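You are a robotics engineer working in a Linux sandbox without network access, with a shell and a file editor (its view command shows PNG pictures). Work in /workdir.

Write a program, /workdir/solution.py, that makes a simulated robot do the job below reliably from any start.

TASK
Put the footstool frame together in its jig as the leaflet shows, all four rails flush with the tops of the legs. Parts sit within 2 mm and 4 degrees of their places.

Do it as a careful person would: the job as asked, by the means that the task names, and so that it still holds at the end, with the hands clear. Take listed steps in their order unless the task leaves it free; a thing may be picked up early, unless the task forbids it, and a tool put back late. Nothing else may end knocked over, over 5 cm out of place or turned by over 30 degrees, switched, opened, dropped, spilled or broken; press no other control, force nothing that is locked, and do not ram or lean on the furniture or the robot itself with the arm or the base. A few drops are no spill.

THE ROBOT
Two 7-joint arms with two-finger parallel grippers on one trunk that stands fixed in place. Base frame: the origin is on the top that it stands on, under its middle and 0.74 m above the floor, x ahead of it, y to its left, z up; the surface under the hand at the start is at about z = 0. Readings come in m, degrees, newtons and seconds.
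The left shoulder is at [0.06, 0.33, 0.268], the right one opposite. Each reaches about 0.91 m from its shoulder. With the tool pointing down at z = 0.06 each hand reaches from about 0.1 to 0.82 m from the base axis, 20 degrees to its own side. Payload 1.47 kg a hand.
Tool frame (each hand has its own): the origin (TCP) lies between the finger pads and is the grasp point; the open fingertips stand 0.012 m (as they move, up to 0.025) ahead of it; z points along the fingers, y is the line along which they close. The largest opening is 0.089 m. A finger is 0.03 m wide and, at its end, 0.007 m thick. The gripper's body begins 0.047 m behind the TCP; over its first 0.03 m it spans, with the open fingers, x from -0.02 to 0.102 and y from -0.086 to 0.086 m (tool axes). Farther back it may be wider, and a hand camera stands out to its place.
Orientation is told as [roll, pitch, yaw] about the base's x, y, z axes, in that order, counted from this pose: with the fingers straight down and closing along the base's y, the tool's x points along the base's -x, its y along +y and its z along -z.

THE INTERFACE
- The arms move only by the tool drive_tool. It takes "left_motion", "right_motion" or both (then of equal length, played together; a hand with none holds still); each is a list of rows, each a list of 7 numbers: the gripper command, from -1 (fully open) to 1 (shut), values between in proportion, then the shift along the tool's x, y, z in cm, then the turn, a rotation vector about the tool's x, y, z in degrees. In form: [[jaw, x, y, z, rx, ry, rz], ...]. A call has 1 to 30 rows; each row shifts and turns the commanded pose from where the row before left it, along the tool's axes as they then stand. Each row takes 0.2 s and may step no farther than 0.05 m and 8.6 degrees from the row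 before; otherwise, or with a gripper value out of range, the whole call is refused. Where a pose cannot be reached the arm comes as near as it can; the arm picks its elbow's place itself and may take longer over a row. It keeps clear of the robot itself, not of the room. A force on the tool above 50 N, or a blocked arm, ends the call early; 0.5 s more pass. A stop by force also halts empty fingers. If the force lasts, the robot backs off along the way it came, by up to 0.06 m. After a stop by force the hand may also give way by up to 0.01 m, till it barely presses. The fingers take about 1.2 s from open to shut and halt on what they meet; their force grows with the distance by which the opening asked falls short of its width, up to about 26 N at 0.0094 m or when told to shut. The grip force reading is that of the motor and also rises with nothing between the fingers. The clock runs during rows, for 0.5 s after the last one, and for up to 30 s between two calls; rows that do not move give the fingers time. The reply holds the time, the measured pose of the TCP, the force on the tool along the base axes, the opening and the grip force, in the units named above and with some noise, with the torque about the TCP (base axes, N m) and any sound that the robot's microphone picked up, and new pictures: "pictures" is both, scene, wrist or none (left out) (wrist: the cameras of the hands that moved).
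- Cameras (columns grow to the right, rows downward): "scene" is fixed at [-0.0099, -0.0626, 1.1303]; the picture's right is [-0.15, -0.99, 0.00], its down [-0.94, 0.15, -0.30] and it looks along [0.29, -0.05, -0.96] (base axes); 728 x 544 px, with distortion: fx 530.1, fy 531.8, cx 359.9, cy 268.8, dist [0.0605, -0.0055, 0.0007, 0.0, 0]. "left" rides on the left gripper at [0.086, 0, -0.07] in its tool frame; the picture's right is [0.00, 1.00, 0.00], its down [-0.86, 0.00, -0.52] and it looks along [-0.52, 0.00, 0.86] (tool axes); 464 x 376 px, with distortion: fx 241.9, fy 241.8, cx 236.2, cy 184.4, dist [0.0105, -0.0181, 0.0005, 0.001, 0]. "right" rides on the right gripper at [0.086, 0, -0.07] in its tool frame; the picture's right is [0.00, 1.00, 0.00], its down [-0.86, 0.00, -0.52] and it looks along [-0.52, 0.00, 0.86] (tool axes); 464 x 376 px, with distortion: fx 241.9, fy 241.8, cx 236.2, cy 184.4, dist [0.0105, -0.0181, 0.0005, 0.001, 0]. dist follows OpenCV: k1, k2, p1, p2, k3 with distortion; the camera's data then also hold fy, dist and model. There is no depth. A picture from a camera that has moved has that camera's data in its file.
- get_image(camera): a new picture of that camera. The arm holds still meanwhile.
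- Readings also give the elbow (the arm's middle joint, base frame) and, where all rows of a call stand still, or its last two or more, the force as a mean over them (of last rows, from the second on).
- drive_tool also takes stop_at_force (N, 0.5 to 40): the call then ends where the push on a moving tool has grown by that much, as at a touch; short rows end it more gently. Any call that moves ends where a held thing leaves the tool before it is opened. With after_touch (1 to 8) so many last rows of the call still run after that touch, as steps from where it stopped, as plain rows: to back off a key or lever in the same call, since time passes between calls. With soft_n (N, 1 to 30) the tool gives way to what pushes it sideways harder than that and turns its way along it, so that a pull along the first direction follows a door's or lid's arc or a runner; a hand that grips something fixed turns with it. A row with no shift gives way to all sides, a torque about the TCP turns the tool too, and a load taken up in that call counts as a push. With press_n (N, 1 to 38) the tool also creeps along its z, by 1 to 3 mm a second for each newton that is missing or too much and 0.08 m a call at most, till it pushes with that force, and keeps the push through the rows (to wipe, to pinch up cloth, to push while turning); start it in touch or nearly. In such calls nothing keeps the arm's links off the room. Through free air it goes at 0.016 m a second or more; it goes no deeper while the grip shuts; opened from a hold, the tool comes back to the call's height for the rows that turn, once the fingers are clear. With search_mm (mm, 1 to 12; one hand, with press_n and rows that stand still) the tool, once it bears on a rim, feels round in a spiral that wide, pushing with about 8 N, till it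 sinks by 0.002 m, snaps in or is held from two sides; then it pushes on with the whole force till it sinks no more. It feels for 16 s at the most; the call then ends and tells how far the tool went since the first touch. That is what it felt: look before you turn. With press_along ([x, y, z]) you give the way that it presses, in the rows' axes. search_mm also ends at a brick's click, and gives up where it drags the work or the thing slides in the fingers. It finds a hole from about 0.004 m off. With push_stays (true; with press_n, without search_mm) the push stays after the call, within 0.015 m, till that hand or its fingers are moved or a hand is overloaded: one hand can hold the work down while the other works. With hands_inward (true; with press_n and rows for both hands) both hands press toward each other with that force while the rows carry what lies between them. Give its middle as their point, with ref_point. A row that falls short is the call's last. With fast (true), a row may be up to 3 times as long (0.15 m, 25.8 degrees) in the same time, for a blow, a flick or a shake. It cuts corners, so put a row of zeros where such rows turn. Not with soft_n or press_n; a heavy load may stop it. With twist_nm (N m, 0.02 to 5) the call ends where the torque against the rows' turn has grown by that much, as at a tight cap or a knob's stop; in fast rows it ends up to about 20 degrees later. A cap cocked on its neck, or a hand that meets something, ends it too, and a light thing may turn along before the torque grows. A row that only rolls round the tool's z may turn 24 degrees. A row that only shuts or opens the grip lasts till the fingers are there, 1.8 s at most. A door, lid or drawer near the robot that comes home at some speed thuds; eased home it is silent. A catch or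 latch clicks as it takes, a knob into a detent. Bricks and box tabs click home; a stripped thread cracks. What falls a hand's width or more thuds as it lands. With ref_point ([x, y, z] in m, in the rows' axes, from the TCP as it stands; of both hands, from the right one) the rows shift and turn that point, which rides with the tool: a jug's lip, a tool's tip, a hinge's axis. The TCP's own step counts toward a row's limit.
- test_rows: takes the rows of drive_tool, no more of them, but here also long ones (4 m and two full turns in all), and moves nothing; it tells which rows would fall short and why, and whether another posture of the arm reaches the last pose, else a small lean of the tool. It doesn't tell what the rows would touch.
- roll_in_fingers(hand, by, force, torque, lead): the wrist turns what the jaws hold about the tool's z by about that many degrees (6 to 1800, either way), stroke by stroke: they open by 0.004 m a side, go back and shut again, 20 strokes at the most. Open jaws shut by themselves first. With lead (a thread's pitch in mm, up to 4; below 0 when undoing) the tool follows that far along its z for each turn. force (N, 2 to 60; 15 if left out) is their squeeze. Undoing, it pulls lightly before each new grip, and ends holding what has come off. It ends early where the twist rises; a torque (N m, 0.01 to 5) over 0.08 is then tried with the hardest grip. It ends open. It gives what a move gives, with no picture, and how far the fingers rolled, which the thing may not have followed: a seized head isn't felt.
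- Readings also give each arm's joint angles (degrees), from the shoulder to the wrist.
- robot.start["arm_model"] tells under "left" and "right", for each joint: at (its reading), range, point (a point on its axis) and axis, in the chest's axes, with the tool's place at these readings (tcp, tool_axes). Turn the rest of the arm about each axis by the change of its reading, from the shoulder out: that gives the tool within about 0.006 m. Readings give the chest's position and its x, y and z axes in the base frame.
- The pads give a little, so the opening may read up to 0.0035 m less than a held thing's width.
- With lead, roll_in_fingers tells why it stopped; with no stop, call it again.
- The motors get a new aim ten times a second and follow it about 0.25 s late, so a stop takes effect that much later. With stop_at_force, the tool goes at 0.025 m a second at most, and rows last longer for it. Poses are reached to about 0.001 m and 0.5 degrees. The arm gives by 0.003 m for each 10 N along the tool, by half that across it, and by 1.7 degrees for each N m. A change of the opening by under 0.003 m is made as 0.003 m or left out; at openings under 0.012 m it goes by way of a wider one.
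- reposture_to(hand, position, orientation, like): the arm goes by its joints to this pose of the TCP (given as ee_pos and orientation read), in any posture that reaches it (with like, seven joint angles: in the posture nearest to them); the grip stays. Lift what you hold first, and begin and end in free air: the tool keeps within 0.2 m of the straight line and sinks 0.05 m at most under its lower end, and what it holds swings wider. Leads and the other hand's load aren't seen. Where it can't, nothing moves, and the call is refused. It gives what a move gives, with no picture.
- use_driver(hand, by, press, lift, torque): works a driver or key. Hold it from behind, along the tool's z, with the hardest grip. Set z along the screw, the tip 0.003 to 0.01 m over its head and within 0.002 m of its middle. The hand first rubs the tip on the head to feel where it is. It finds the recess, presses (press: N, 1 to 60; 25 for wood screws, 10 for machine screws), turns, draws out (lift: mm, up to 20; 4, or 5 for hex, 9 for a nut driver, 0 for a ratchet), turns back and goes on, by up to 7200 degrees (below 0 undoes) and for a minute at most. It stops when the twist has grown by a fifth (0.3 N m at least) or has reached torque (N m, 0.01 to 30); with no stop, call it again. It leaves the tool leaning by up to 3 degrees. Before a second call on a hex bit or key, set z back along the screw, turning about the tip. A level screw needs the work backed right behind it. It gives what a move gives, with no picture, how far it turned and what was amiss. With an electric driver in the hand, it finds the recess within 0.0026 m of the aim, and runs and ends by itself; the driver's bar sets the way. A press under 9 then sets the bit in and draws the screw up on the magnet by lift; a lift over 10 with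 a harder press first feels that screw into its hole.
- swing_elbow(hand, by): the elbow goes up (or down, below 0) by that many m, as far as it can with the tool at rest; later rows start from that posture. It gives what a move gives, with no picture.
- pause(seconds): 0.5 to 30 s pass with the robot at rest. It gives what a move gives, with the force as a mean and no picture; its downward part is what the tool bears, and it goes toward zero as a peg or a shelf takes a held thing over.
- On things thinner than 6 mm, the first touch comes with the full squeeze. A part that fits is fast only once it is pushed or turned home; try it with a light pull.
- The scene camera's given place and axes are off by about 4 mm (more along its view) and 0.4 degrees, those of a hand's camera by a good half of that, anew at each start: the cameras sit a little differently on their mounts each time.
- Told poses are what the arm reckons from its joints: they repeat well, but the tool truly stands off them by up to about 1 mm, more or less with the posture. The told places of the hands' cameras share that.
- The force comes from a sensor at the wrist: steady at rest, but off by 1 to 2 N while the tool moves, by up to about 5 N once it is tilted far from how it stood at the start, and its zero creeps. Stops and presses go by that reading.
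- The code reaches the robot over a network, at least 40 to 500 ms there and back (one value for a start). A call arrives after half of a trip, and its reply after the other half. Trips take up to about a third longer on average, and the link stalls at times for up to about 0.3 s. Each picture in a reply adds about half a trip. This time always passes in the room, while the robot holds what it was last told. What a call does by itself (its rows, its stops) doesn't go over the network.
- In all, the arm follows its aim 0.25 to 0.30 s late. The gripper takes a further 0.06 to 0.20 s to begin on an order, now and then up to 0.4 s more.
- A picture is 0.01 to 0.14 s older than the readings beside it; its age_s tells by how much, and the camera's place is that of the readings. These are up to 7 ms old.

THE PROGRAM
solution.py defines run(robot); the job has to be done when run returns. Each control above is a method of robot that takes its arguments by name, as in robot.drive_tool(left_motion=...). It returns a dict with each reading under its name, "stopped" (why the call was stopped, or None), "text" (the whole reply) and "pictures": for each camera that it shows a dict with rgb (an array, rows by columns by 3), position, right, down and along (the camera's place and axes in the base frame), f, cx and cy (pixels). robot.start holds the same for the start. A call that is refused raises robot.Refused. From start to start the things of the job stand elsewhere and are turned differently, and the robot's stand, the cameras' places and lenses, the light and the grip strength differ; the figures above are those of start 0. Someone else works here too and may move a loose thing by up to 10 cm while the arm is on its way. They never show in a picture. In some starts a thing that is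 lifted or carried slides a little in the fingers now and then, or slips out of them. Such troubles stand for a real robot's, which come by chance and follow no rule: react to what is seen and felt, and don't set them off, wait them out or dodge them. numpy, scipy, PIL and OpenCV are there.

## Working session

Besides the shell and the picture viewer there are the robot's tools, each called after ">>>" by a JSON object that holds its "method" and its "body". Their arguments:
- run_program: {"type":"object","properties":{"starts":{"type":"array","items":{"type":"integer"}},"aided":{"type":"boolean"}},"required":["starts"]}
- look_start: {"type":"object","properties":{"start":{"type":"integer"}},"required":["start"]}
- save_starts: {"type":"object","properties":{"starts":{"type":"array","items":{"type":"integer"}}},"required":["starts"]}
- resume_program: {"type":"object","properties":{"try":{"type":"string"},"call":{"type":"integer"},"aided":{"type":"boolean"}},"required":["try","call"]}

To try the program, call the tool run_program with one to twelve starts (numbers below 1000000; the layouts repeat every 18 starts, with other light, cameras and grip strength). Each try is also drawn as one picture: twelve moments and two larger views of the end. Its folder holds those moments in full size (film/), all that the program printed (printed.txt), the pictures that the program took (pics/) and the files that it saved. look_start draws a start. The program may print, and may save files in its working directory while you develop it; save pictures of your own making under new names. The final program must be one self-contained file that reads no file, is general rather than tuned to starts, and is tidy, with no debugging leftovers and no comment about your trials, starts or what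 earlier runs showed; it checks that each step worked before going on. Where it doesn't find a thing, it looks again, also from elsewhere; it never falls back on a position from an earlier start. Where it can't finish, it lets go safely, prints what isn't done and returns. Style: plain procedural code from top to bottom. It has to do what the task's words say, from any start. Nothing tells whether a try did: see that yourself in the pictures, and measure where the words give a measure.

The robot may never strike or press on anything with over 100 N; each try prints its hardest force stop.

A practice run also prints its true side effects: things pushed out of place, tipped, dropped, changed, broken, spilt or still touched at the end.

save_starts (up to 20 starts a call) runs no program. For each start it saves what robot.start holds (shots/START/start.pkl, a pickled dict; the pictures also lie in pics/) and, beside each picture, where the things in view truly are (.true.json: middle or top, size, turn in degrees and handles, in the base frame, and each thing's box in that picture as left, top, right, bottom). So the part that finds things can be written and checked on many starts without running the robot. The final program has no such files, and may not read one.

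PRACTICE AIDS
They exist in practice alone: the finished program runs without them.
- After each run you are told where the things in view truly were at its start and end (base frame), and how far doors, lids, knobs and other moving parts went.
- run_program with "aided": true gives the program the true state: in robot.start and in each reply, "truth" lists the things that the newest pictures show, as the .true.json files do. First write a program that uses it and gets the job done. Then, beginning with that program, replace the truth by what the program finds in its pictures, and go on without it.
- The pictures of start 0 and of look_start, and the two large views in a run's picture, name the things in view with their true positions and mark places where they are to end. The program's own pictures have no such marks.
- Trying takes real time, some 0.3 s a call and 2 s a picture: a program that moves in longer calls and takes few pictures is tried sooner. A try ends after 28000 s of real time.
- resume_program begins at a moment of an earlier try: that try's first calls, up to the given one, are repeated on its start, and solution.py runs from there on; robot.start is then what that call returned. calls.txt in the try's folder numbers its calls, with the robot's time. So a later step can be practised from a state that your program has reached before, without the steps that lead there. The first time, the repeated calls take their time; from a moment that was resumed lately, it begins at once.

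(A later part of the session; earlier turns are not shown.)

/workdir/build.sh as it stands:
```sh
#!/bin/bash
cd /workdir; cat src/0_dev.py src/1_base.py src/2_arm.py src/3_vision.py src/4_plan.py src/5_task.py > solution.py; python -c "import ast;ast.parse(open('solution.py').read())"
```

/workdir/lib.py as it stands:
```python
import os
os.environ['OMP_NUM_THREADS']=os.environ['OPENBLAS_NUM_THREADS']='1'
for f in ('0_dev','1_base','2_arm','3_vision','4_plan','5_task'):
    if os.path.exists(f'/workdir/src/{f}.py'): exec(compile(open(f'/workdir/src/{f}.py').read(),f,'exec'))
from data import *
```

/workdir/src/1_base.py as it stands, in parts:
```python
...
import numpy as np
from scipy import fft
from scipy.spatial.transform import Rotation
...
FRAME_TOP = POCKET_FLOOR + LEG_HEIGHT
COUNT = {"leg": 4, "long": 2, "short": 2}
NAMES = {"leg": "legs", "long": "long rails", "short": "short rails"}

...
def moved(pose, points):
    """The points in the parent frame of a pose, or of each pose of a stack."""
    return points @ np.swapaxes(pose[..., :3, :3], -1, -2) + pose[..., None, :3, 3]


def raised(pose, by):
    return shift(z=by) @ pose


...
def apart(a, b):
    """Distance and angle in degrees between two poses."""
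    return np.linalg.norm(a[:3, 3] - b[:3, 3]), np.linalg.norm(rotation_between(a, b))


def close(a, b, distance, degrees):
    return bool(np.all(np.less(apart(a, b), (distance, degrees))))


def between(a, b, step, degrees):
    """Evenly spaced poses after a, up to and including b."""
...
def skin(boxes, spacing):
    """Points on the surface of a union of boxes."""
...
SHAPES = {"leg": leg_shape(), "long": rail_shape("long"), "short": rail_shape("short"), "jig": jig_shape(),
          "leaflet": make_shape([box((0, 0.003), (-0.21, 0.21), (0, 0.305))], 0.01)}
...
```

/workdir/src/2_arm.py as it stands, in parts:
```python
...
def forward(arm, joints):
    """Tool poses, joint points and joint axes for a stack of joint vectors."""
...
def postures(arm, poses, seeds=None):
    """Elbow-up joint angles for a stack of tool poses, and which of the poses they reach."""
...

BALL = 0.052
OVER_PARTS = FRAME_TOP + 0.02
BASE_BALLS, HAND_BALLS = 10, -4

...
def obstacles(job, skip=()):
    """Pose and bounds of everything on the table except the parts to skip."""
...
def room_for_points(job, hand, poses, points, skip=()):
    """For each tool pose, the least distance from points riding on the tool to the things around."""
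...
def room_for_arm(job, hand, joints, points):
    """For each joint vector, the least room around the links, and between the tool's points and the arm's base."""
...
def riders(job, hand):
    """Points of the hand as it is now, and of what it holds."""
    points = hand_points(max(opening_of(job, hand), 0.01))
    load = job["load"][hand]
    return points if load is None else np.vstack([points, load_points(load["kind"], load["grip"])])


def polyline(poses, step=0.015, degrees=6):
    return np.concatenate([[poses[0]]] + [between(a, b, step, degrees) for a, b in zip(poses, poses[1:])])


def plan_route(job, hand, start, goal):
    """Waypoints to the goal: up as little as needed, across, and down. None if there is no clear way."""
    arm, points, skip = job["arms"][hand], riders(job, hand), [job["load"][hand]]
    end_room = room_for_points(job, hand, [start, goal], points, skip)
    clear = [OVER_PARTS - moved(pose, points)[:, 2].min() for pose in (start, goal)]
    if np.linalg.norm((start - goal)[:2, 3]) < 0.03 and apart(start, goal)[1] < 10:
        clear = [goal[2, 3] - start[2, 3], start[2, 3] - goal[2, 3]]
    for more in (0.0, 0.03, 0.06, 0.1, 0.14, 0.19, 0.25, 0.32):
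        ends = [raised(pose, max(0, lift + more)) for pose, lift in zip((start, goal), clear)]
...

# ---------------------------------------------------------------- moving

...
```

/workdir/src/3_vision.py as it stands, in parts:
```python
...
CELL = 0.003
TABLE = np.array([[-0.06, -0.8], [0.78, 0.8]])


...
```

View /workdir/start0/pics/000_scene.png

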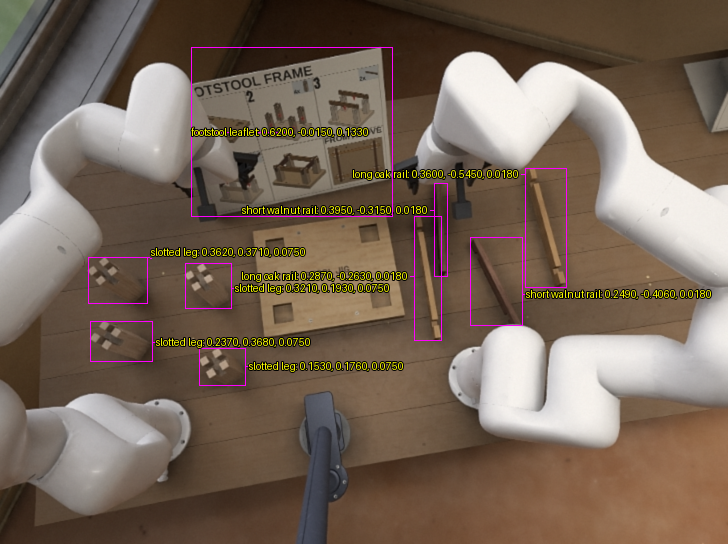

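```bash
cd /workdir && grep -E "MOVE|DROPPED|FAILED|not arrived|gripped|found|hub" runs/012_start1/printed.txt | cut -c1-200 | head -120
```

```text
[95|137] found leg (170.8 296.3 75.6 | 0.00 0.00 34.81) 0.82
[95|137] found leg (237.4 263.2 75.6 | 0.00 0.00 78.47) 0.78
[95|137] found leg (345.5 294.4 75.5 | 0.02 0.01 46.32) 0.73
[95|137] found leg (343.9 222.7 75.3 | -0.01 -0.00 42.51) 0.72
[95|143] found long (291.0 -182.1 18.2 | 0.00 -0.00 177.28) 0.89
[95|143] found long (470.2 -278.2 17.9 | -0.00 -0.02 170.75) 0.86
[95|152] found short (288.4 -344.1 18.2 | -0.00 -0.00 2.63) 0.85
[95|152] found short (203.2 -464.7 18.4 | -0.00 -0.00 28.44) 0.82
[95|159] MOVE right leg (237.4 263.2 75.6 | 0.00 0.00 78.47) (0.0 0.0 50.0 | 180.00 0.00 -90.00) 2.3 0.06 []
[138|199] gripped 0.04 28.6 (-0.6 0.1 49.9 | 179.73 -0.07 -90.20) 0.87 [-0.2  0.   0.1]
[157|229] not arrived right [0.0033 0.0826] stopped in row 6 (right hand): the force on the tool changed by as much as was asked; the commanded pose now lies on the row's line, as far along as the too
[166|243] MOVE right leg (344.1 222.2 75.3 | -0.00 -0.02 42.88) (0.0 0.0 50.0 | 180.00 0.00 -0.00) 2.4 0.06 []
[188|265] gripped 0.04 28.3 (-0.2 0.2 50.4 | 179.79 0.35 0.00) 0.8 [ 0.5 -0.1  0.3]
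[192|271] not arrived right [ 0.132  47.6573] stopped in row 6 (right hand): the held thing left the tool; the commanded pose is now the measured one
[192|271] FAILED
[192|271] DROPPED right leg (343.9 222.0 304.5 | -179.90 0.20 42.40) t: 192.0
[284|385] found leg (170.7 296.2 75.6 | 0.01 0.01 34.90) 0.85
[284|385] found leg (345.4 294.3 75.5 | 0.01 0.01 46.21) 0.74
[284|385] found leg (346.0 223.4 75.4 | -0.00 0.00 42.86) 0.73
[284|389] found long (291.0 -182.2 18.1 | 0.00 -0.01 177.30) 0.89
[284|389] found long (470.2 -278.2 17.9 | -0.01 -0.02 170.77) 0.86
[284|393] found short (288.5 -344.1 18.2 | -0.00 -0.01 2.58) 0.83
[284|393] found short (203.1 -464.7 18.4 | -0.00 -0.00 28.41) 0.8
[284|398] MOVE right leg (346.0 223.4 75.4 | -0.00 0.00 42.86) (0.0 0.0 50.0 | 180.00 0.00 90.00) 2.5 0.06 []
[321|431] gripped 0.04 27.7 (-1.1 -0.0 49.7 | -179.80 -0.26 90.23) 0.7 [-0.2  0.4  0. ]
[330|444] not arrived right [0.0104 0.2637] None
[330|444] hub right 20 0
[334|452] not arrived right [0.0095 0.2828] None
[334|452] hub right 20 90
[344|469] not arrived right [0.0482 0.1091] stopped in row 4 (right hand): the held thing left the tool; the commanded pose is now the measured one
[344|469] FAILED
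[344|469] DROPPED right leg (404.5 105.6 218.6 | 179.80 0.10 90.30) t: 344.2
[436|582] found leg (170.8 296.4 75.7 | 0.01 0.00 34.88) 0.86
[436|582] found leg (345.5 294.5 75.6 | 0.01 0.00 46.36) 0.81
[436|588] found long (291.0 -182.1 18.1 | 0.00 -0.01 177.29) 0.89
[436|588] found long (470.2 -278.2 17.8 | -0.00 -0.01 170.75) 0.85
[436|594] found short (288.4 -344.0 18.2 | -0.00 -0.01 2.56) 0.84
[436|594] found short (203.1 -464.7 18.3 | -0.00 -0.00 28.38) 0.8
[436|596] MOVE left leg (345.5 294.5 75.6 | 0.01 0.00 46.36) (0.0 0.0 50.0 | 180.00 0.00 -90.00) 2.2 0.06 []
[472|624] gripped 0.04 27.7 (-0.3 0.3 49.2 | 179.91 0.07 -89.98) 0.9 [0.5 0.3 0.1]
[494|655] not arrived left [0.0036 0.0883] stopped in row 9 (left hand): the force on the tool changed by as much as was asked; the commanded pose now lies on the row's line, as far along as the tool 
[502|662] MOVE left leg (169.9 296.2 75.7 | 0.00 0.01 34.49) (0.0 0.0 53.1 | -180.00 15.00 -90.00) 7.4 0.06 []
[520|679] gripped 0.04 27.3 (13.4 0.4 50.7 | 164.90 -0.08 -89.83) 0.91 [-0.4 -0.1 -0.1]
[539|703] not arrived left [0.0044 0.0805] stopped in row 5 (left hand): the force on the tool changed by as much as was asked; the commanded pose now lies on the row's line, as far along as the tool 
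[547|711] MOVE right long (470.2 -278.2 17.8 | -0.00 -0.01 170.75) (-40.0 0.0 12.9 | 180.00 0.00 180.00) 3.6 0.032 []
[572|735] gripped 0.0119 27.7 (-40.1 0.0 13.2 | 179.79 0.08 -179.96) 0.87 [0.  0.1 1.1]
[595|772] not arrived right [0.0034 0.0853] stopped in row 9 (right hand): the force on the tool changed by as much as was asked; the commanded pose now lies on the row's line, as far along as the too
[603|781] MOVE left long (291.0 -182.1 18.1 | 0.00 -0.01 177.29) (-55.0 0.0 12.9 | 180.00 0.00 180.00) 5.9 0.023 []
[630|807] gripped 0.0119 27.5 (-55.2 0.4 12.6 | -179.96 -0.06 -179.95) 0.89 [-0.1  0.2  0.6]
[652|839] not arrived left [0.0033 0.3968] stopped in row 9 (left hand): the force on the tool changed by as much as was asked; the commanded pose now lies on the row's line, as far along as the tool 
[661|851] MOVE right short (287.8 -345.8 18.4 | -0.01 0.02 2.53) (28.0 -0.0 15.9 | 180.00 15.00 -0.00) 5.4 0.032 []
[686|878] gripped 0.0119 27.9 (-22.9 -0.2 22.5 | 179.87 14.97 0.08) 0.68 [-0.5  0.2  0. ]
[712|922] not arrived right [0.0034 0.1464] stopped in row 8 (right hand): the force on the tool changed by as much as was asked; the commanded pose now lies on the row's line, as far along as the too
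[721|931] MOVE right short (202.2 -465.6 18.3 | -0.00 -0.00 28.43) (28.0 -0.0 15.9 | 180.00 15.00 -0.00) 7.1 0.032 []
[740|952] gripped 0.0119 28.3 (-23.4 0.1 23.3 | -179.94 15.00 0.04) 0.82 [-0.6  0.1 -0.1]
[744|956] not arrived right [ 0.5854 28.2578] stopped in row 1 (right hand): the held thing left the tool; the commanded pose is now the measured one
[744|956] FAILED
[744|956] DROPPED right short (226.1 -451.3 90.1 | 179.80 15.00 28.30) t: 744.1
[836|1067] found short (217.7 -483.8 6.0 | 90.00 -0.00 26.56) 0.81
[836|1072] MOVE right short (217.7 -483.8 6.0 | 90.00 -0.00 26.56) (58.0 24.4 0.0 | 90.00 0.00 -15.00) 6.7 0.055999999999999994 ['pass']
[864|1099] gripped 0.0359 28.4 (-50.1 0.0 39.2 | -89.94 15.04 0.17) 0.73 [-0.7  0.2 -0.1]
[872|1113] not arrived right [ 0.1981 40.1263] stopped in row 18 (right hand): the held thing left the tool; the commanded pose is now the measured one
[872|1113] FAILED
[872|1113] DROPPED right short (297.5 -145.7 316.2 | 150.20 14.40 76.10) t: 872.3
[963|1220] found short (285.7 -242.7 6.5 | 90.00 0.01 54.92) 0.45
[963|1234] MOVE left short (285.7 -242.7 6.5 | 90.00 0.01 54.92) (29.0 21.3 0.0 | 90.00 0.00 -0.00) 4.8 0.055999999999999994 ['pass']
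[994|1259] FAILED
[1086|1360] found short (285.8 -241.7 6.6 | 90.00 0.01 54.91) 0.46
[1086|1371] MOVE left short (285.8 -241.7 6.6 | 90.00 0.01 54.91) (29.0 21.3 0.0 | 90.00 0.00 -0.00) 4.8 0.055999999999999994 ['pass']
[1112|1401] FAILED
[1208|1542] found short (289.9 -245.9 6.7 | 90.00 0.00 51.82) 0.42
[1208|1557] MOVE left short (289.9 -245.9 6.7 | 90.00 0.00 51.82) (29.0 21.3 0.0 | 90.00 0.00 -0.00) 4.7 0.055999999999999994 ['pass']
[1240|1593] FAILED
[1337|1739] found short (285.8 -242.3 6.3 | 90.00 0.00 54.61) 0.43
[1337|1749] MOVE left short (285.8 -242.3 6.3 | 90.00 0.00 54.61) (29.0 21.3 0.0 | 90.00 0.00 -0.00) 4.8 0.055999999999999994 ['pass']
[1373|1794] FAILED
[1468|1927] found short (285.9 -242.2 6.3 | 90.00 0.00 55.08) 0.45
[1468|1942] MOVE left short (285.9 -242.2 6.3 | 90.00 0.00 55.08) (29.0 21.3 0.0 | 90.00 0.00 -0.00) 4.8 0.055999999999999994 ['pass']
[1501|1970] FAILED
[1682|2183] found short (286.6 -241.9 6.9 | 90.00 0.01 54.80) 0.49
[1682|2194] MOVE left short (286.6 -241.9 6.9 | 90.00 0.01 54.80) (29.0 21.3 0.0 | 90.00 0.00 -0.00) 4.7 0.055999999999999994 ['pass']
[1713|2222] FAILED
```

```bash
cd /workdir && grep -E "MOVE|DROPPED|FAILED|not arrived|gripped" runs/012_start2/printed.txt | cut -c1-200 | head -30; cat shots/17/pics/000_scene.true.json | python -c "
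import json,sys
for t in json.load(sys.stdin)['things']: print(t)"; ls runs/012_start1 runs/013_start0; du -sh runs; df -h /workdir | tail -1
```

```text
[88|162] MOVE right leg (255.7 69.4 75.6 | -0.00 -0.02 43.81) (0.0 0.0 50.0 | 180.00 0.00 -0.00) 1.6 0.06 []
[132|204] gripped 0.0399 26.7 (-0.9 -0.2 49.7 | -179.95 0.04 0.02) 0.75 [0.1 0.1 0.1]
[139|214] not arrived right [0.0007 0.3068] stopped in row 17 (right hand): the held thing left the tool; the commanded pose is now the measured one
[139|214] FAILED
[139|214] DROPPED right leg (407.2 -252.8 306.1 | 180.00 0.30 0.00) t: 139.0
[308|447] MOVE right leg (454.6 194.4 75.6 | -0.00 0.00 -2.94) (0.0 0.0 50.0 | 180.00 0.00 90.00) 1.7 0.06 []
[350|487] gripped 0.0399 26.8 (-0.5 -0.2 49.4 | -179.87 -0.06 90.27) 0.82 [-0.3  0.3  0.4]
[370|520] not arrived right [0.0032 0.0893] stopped in row 8 (right hand): the force on the tool changed by as much as was asked; the commanded pose now lies on the row's line, as far along as the too
[377|534] MOVE left leg (150.1 -75.5 75.0 | 0.01 -0.01 44.93) (0.0 0.0 50.0 | 180.00 0.00 -90.00) 1.7 0.06 []
[404|564] gripped 0.0399 26.7 (-0.1 -1.1 50.4 | -179.90 -0.01 -90.20) 0.85 [-0.1  0.   0.6]
[420|590] not arrived left [0.003  0.1703] stopped in row 11 (left hand): the force on the tool changed by as much as was asked; the commanded pose now lies on the row's line, as far along as the tool
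[428|600] not arrived left [0.0034 0.112 ] stopped in row 9 (left hand): the force on the tool changed by as much as was asked; the commanded pose now lies on the row's line, as far along as the tool 
[436|610] MOVE left leg (90.1 80.9 75.1 | 0.01 -0.04 49.26) (0.0 0.0 50.0 | 180.00 0.00 -0.00) 3.8 0.06 []
[458|633] gripped 0.0399 26.6 (-0.7 -0.8 51.1 | 179.45 0.12 0.01) 0.95 [0.2 0.2 0.3]
[480|665] not arrived left [0.0029 0.0171] stopped in row 9 (left hand): the force on the tool changed by as much as was asked; the commanded pose now lies on the row's line, as far along as the tool 
[487|675] MOVE right leg (393.7 -389.2 20.4 | -62.19 90.00 -114.05) (-18.3 0.0 0.0 | 180.00 -60.00 -0.00) 3.3 0.06 ['spot']
[504|689] FAILED
[672|890] MOVE right leg (393.8 -392.2 20.7 | 29.70 90.00 -22.71) (-18.3 0.0 0.0 | 180.00 -60.00 -0.00) 3.3 0.06 ['spot']
[704|914] FAILED
[879|1142] MOVE right leg (394.0 -389.5 20.4 | -134.14 90.00 174.17) (-18.3 0.0 0.0 | 180.00 -60.00 -0.00) 3.3 0.06 ['spot']
[909|1168] FAILED
[1081|1382] MOVE right leg (394.0 -389.4 20.6 | 3.39 90.00 -48.30) (-18.3 0.0 0.0 | 180.00 -60.00 -0.00) 3.3 0.06 ['spot']
[1114|1416] FAILED
[1288|1704] MOVE right leg (393.9 -389.3 20.6 | 14.24 90.00 -37.42) (-18.3 0.0 0.0 | 180.00 -60.00 -0.00) 3.3 0.06 ['spot']
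[1317|1737] FAILED
[1488|1995] MOVE right leg (393.1 -392.2 20.6 | 46.52 89.99 -5.27) (-18.3 0.0 0.0 | 180.00 -60.00 -0.00) 3.3 0.06 ['spot']
[1517|2017] FAILED
[1690|2247] MOVE right leg (393.4 -391.9 20.7 | 28.05 90.00 -24.56) (-18.3 0.0 0.0 | 180.00 -60.00 -0.00) 3.3 0.06 ['spot']
[1723|2272] FAILED
[1895|2487] MOVE right leg (393.7 -389.4 20.5 | -96.32 90.00 -147.99) (-18.3 0.0 0.0 | 180.00 -60.00 -0.00) 3.3 0.06 ['spot']
{'name': 'slotted leg', 'centre': [0.303, 0.297, 0.075], 'size': [0.04, 0.04, 0.15], 'yaw': -154.0, 'tilt': 0, 'foot_top_z': [0.0, 0.15], 'box': [160, 311, 217, 367]}
{'name': 'slotted leg', 'centre': [0.266, 0.173, 0.075], 'size': [0.04, 0.04, 0.15], 'yaw': 143.0, 'tilt': 0, 'foot_top_z': [0.0, 0.15], 'box': [249, 295, 289, 346]}
{'name': 'slotted leg', 'centre': [0.21, 0.329, 0.075], 'size': [0.04, 0.04, 0.15], 'yaw': 169.0, 'tilt': 0, 'foot_top_z': [0.0, 0.15], 'box': [169, 376, 222, 424]}
{'name': 'slotted leg', 'centre': [0.455, 0.235, 0.075], 'size': [0.04, 0.04, 0.15], 'yaw': -52.0, 'tilt': 0, 'foot_top_z': [0.0, 0.15], 'box': [157, 214, 211, 274]}
{'name': 'long oak rail', 'centre': [0.103, -0.105, 0.018], 'size': [0.274, 0.012, 0.036], 'yaw': -84.0, 'tilt': 0, 'foot_top_z': [0.0, 0.036], 'box': [397, 282, 530, 385]}
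{'name': 'short walnut rail', 'centre': [0.16, -0.425, 0.006], 'size': [0.214, 0.012, 0.036], 'yaw': -5.0, 'tilt': 90, 'foot_top_z': [0.0, 0.012], 'box': [556, 170, 607, 241]}
{'name': 'long oak rail', 'centre': [0.275, -0.297, 0.018], 'size': [0.274, 0.012, 0.036], 'yaw': -15.0, 'tilt': 0, 'foot_top_z': [0.0, 0.036], 'box': [473, 132, 534, 274]}
{'name': 'short walnut rail', 'centre': [0.425, -0.442, 0.018], 'size': [0.214, 0.012, 0.036], 'yaw': 51.0, 'tilt': 0, 'foot_top_z': [0.0, 0.036], 'box': [464, 90, 581, 121]}
{'name': 'footstool leaflet', 'centre': [0.602, -0.04, 0.133], 'size': [0.42, 0.193, 0.265], 'yaw': -91.0, 'tilt': 0, 'foot_top_z': [0.0, 0.265], 'box': [137, -8, 414, 219]}
runs/012_start1:
calls.txt
film
film.png
log.pkl
pics
printed.txt
solution.py

runs/013_start0:
calls.txt
film
film.png
pics
printed.txt
solution.py
1.5G	runs
/dev/vda        252G  3.0G   79G   4% /
```

```bash
cd /workdir && cp -r src tmp/src_012 && python - <<'EOF'
s=open('src/2_arm.py').read()
a=s.index('def plan_route(');b=s.index('# ---------------------------------------------------------------- moving')
new='''def relief(job, hand):
    """For each cell of the table, the height that a hand and its load have to keep over it."""
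    heights = np.zeros(np.ceil((TABLE[1] - TABLE[0]) / RELIEF_CELL).astype(int), np.float32)
    for pose, bounds in obstacles(job, [job["load"][hand]]):
        points = moved(pose, skin(bounds[None], 0.01))
        if points[:, 2].max() < 0.3:
            np.maximum.at(heights, cells_of(points, heights), points[:, 2])
    heights = cv2.dilate(heights, cv2.getStructuringElement(cv2.MORPH_ELLIPSE, (9, 9))) + CLEARANCE
    return heights if job["load"][hand] is not None else np.maximum(heights, FRAME_TOP + CLEARANCE)


def cells_of(points, heights):
    cells = ((points[..., :2] - TABLE[0]) / RELIEF_CELL).astype(int).clip(0, np.subtract(heights.shape, 1))
    return cells[..., 0], cells[..., 1]


def least_level(heights, poses, points):
    """How high the TCP has to be at each pose for the points on the tool to stay over the relief."""
    cloud = moved(poses, points)
    return poses[..., 2, 3] + (heights[cells_of(cloud, heights)] - cloud[..., 2]).max(-1)


def ways_across(job, hand, start, goal, points):
    """Lines of poses from over the start to over the goal, the best first. An empty hand goes over everything;
    a load is carried low, round tall things rather than over them."""
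    arm, load, heights = job["arms"][hand], job["load"][hand], relief(job, hand)
    ends = np.array([start, goal])
    ends[:, 2, 3] = np.maximum(ends[:, 2, 3], least_level(heights, ends, points))
    joints, reached = postures(arm, ends)
    if not reached.all():
        return []
    share = np.linspace(0, 1, 41)
    swing = forward(arm, np.linspace(joints[0], joints[1], len(share)))[0]
    swing[[0, -1]] = ends
    straight = swing.copy()
    straight[:, :3, 3] = np.linspace(ends[0, :3, 3], ends[1, :3, 3], len(share))
    ways = np.array([straight, swing])
    if load is None:
        ways[..., 2, 3] = np.maximum(straight[:, 2, 3], humped(least_level(heights, ways, points)))
        return ways
    bends = np.column_stack([3 * share * (1 - share) ** 2, 3 * share ** 2 * (1 - share)])
    bent = np.array([straight] * 300)
    bent[:, :, :2, 3] += bends @ np.random.default_rng(0).normal(0, 0.13, (len(bent), 2, 2))
    bent[::3, :, :3, :3] = swing[np.minimum(2 * np.arange(len(share)), len(share) - 1), :3, :3]
    ways = np.concatenate([ways, bent])
    ways[..., 2, 3] = np.maximum(ends[:, 2, 3].min(), humped(least_level(heights, ways, points[::3])))
    ways[:, [0, -1]] = ends
    corners = moved(ways, moved(load["grip"], skin(SHAPES[load["kind"]]["bounds"][None], 0.07)))
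    lengths = np.linalg.norm(np.diff(corners, axis=1), axis=3).max(2)
    columns = np.array([np.zeros(2)] + [one["points"][0, :2] for one in job["arms"].values()])
    crowded = np.linalg.norm(corners[:, 1:, :, None, :2] - columns, axis=4).min((2, 3)) < 0.1
    order = np.argsort((lengths * (0.04 + corners[:, 1:, :, 2].min(2) + 0.3 * crowded)).sum(1))
    return ways[list(dict.fromkeys([*order[:6], *order[6:60:15], 0, 1]))]


def humped(levels):
    """The lowest profiles over these levels that rise once and fall once."""
    levels = ndimage.maximum_filter1d(levels, 3)
    return np.minimum(np.maximum.accumulate(levels, -1), np.maximum.accumulate(levels[..., ::-1], -1)[..., ::-1])


def plan_route(job, hand, start, goal):
    """Waypoints to the goal: up as little as needed, across, and down. None if there is no clear way."""
    arm, points, skip = job["arms"][hand], riders(job, hand), [job["load"][hand]]
    end_room = room_for_points(job, hand, [start, goal], points, skip)
    ways = list(ways_across(job, hand, start, goal, points))
    if np.linalg.norm((start - goal)[:2, 3]) < 0.03 and apart(start, goal)[1] < 10:
        level = max(start[2, 3], goal[2, 3])
        ways.insert(0, np.array([raised(pose, level - pose[2, 3]) for pose in (start, goal)]))
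    for more, way in itertools.product((0.0, 0.03, 0.07, 0.12, 0.19, 0.28), ways):
        across = list(raised(way, more))
        path = polyline([start] + across + [goal])
        from_ends = np.linalg.norm(path[:, None, :2, 3] - [start[:2, 3], goal[:2, 3]], axis=2)
        wanted = np.minimum(0.012, (np.minimum(end_room, 0.02) * 0.6 - 0.001 + 0.3 * from_ends).min(1))
        if (room_for_points(job, hand, path, points, skip) < wanted).any():
            continue
        along, reached = postures(arm, path[::2])
        if reached.all() and np.abs(np.diff(along, axis=0)).max(initial=0) < 0.8 \\
                and room_for_arm(job, hand, along, points).min() > 0.004:
            return thinned(across) + [goal]
    return None


def thinned(poses):
    """The poses of a line without those that lie on the straight way between their neighbours."""
    kept, first = [poses[0]], 0
    for last in range(2, len(poses)):
        line = between(poses[first], poses[last], 0.002, 1)
        if not all(close(line[np.abs(line - pose).sum((1, 2)).argmin()], pose, 0.003, 2) for pose in poses[first + 1:last]):
            first = last - 1
            kept.append(poses[first])
    return kept + [poses[-1]]


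'''
s=s[:a]+new+s[b:]
s=s.replace('''BALL = 0.052
OVER_PARTS = FRAME_TOP + 0.02
''','''BALL = 0.052
CLEARANCE, RELIEF_CELL = 0.02, 0.005
''')
open('src/2_arm.py','w').write(s)
s=open('src/1_base.py').read()
s=s.replace('from scipy import fft','from scipy import fft, ndimage')
s=s.replace('''NAMES = {''','''TABLE = np.array([[-0.06, -0.8], [0.78, 0.8]])
NAMES = {''')
open('src/1_base.py','w').write(s)
s=open('src/3_vision.py').read()
s=s.replace('''TABLE = np.array([[-0.06, -0.8], [0.78, 0.8]])
''','')
open('src/3_vision.py','w').write(s)
EOF
cat p1.py; grep -n OVER_PARTS src/*.py; python - <<'EOF'
import sys; sys.path.insert(0,'/workdir')
import os; os.chdir('/workdir')
import pickle,numpy as np
for k in range(18):
    j=pickle.load(open(f'tmp/job{k}.pkl','rb'))
    print(k,'jig',j['jig'][:2,3].round(2),' '.join('%s(%.2f %.2f%s)'%(p['kind'][:2],*p['pose'][:2,3],'' if p['pose'][2,2]>.9 else ' !') for p in j['parts']))
EOF
```

```text
exec(open('lib.py').read())
import sys,time
def load_job(k):
    job=pickle.load(open(f'tmp/job{k}.pkl','rb'));st=pickle.load(open(f'shots/{k}/start.pkl','rb'))
    job.update(arms={h:arm_model(st,h) for h in HANDS},reading=st,load={h:None for h in HANDS})
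    job['parked']={h+'_joint angles':np.degrees(postures(job['arms'][h],[pose_by_base(job,h,*PARK)])[0][0]) for h in HANDS}
    return with_hands_parked(job)
if __name__=='__main__':
  for k in map(int,sys.argv[1:]):
    job=load_job(k);s=f'{k}:';t0=time.time()
    for kind in COUNT:
        while open_seats(job,kind):
            m=next(possible_moves(job,kind),None)
            if m is None:
                p=[p for p in job['parts'] if p['kind']==kind and p['state']=='loose'][0];s+=f" NONE({kind} {p['pose'][0,3]:.2f},{p['pose'][1,3]:.2f})";p['pose']=open_seats(job,kind)[0];p['state']='seated';continue
            p=m['part'];g=m['grasp'];t=p['pose']@g
            s+=f" {m['hand'][0]}{m['cost']:.0f}/{(m['opening']*1000):.0f}"+(f"p{np.degrees(np.arccos(-t[2,2])):.0f}" if t[2,2]>-0.99 else '')
            if 'spot' in m: s+=f"->({m['spot'][0,3]:.2f},{m['spot'][1,3]:.2f},tip{moved(t,skin(finger_boxes(.012)[:1],1))[:,2].min()*1000:.0f})";p['pose']=m['spot']
            elif 'pass' in m:
                P,g2,c=best_meeting(job,m['hand'],p,g,gripped_width(kind,g));s+='PASS'+show(P)+show(g)+show(g2);p['pose']=open_seats(job,kind)[0];p['state']='seated'
            else: p['pose']=best_seat(job,m['hand'],kind,g)[0];p['state']='seated'
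    print(s,'%.0fs'%(time.time()-t0),flush=True)
src/4_plan.py:54:def effort(job, hand, tools, opening, skip=(), lift=OVER_PARTS):
0 jig [ 0.33 -0.05] le(0.15 0.18) le(0.36 0.37) le(0.32 0.19) le(0.24 0.37) lo(0.29 -0.26) lo(0.36 -0.55) sh(0.25 -0.41) sh(0.39 -0.32)
1 jig [ 0.33 -0.  ] le(0.17 0.30) le(0.24 0.26) le(0.35 0.29) le(0.34 0.22) lo(0.29 -0.18) lo(0.47 -0.28) sh(0.29 -0.34) sh(0.20 -0.46)
2 jig [ 0.33 -0.15] le(0.09 0.08) le(0.25 0.07) le(0.45 0.19) le(0.15 -0.08) lo(0.33 -0.34) lo(0.34 -0.41) sh(0.36 -0.47) sh(0.35 -0.64)
3 jig [ 0.33 -0.15] le(0.41 0.14) le(0.11 0.18) le(0.28 0.06) le(0.28 0.22) lo(0.32 -0.32) lo(0.35 -0.37) sh(0.25 -0.45) sh(0.50 -0.51)
4 jig [ 0.33 -0.05] le(0.42 0.18) le(0.24 0.30) le(0.19 0.09) le(0.15 -0.06) lo(0.38 -0.23) lo(0.22 -0.50) sh(0.32 -0.29) sh(0.33 -0.40)
5 jig [ 0.33 -0.15] le(0.14 -0.03) le(0.32 0.14) le(0.41 0.08) le(0.39 0.21) lo(0.38 -0.33) lo(0.20 -0.22) sh(0.37 -0.48) sh(0.16 -0.55)
6 jig [0.33 0.05] le(0.50 0.40) le(0.30 0.22) le(0.36 0.35) le(0.08 0.15) lo(0.35 -0.18) lo(0.34 -0.44) sh(0.30 -0.33) sh(0.23 -0.25)
7 jig [0.33 0.05] le(0.12 0.17) le(0.40 0.31) le(0.26 0.27) le(0.24 0.36) lo(0.28 -0.16) lo(0.23 -0.21) sh(0.32 -0.26) sh(0.33 -0.33)
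8 jig [ 0.33 -0.05] le(0.55 0.22) le(0.11 0.14) le(0.34 0.19) le(0.15 0.21) lo(0.31 -0.30) lo(0.16 -0.05) sh(0.31 -0.51) sh(0.17 -0.41)
9 jig [ 0.33 -0.1 ] le(0.36 0.12) le(0.43 0.23) le(0.18 0.08) le(0.29 0.15) lo(0.36 -0.29) lo(0.40 -0.34) sh(0.33 -0.40) sh(0.28 -0.54)
10 jig [0.33 0.05] le(0.40 0.40) le(0.28 0.38) le(0.35 0.47) le(0.23 0.23) lo(0.28 -0.13) lo(0.42 -0.18) sh(0.23 -0.25) sh(0.32 -0.34)
11 jig [ 0.33 -0.15] le(0.30 0.05) le(0.46 0.12) le(0.34 0.19) le(0.25 0.23) lo(0.31 -0.36) lo(0.31 -0.43) sh(0.35 -0.46) sh(0.17 -0.60)
12 jig [0.33 0.25] le(0.44 0.56) le(0.33 0.58) le(0.21 0.45) le(0.23 0.57) lo(0.27 -0.04) lo(0.25 0.04) sh(0.12 -0.16) sh(0.30 -0.10)
13 jig [0.33 0.05] le(0.20 0.28) le(0.14 0.10) le(0.51 0.42) le(0.27 0.50) lo(0.30 -0.24) lo(0.19 -0.13) sh(0.42 -0.28) sh(0.37 -0.36)
14 jig [ 0.33 -0.05] le(0.08 0.19) le(0.32 0.22) le(0.43 0.15) le(0.41 0.24) lo(0.20 -0.23) lo(0.38 -0.30) sh(0.34 -0.36) sh(0.36 -0.50)
15 jig [0.33 0.15] le(0.42 0.38) le(0.36 0.36) le(0.18 0.16) le(0.15 0.55) lo(0.38 -0.12) lo(0.36 -0.05) sh(0.47 -0.20) sh(0.20 -0.22)
16 jig [0.33 0.05] le(0.33 0.27) le(0.42 0.28) le(0.21 0.30) le(0.25 0.36) lo(0.35 -0.14) lo(0.36 -0.20) sh(0.31 -0.26) sh(0.43 -0.43)
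17 jig [ 0.33 -0.05] le(0.46 0.24) le(0.21 0.33) le(0.30 0.30) le(0.27 0.17) lo(0.28 -0.30) lo(0.10 -0.10) sh(0.43 -0.44) sh(0.16 -0.43 !)
```

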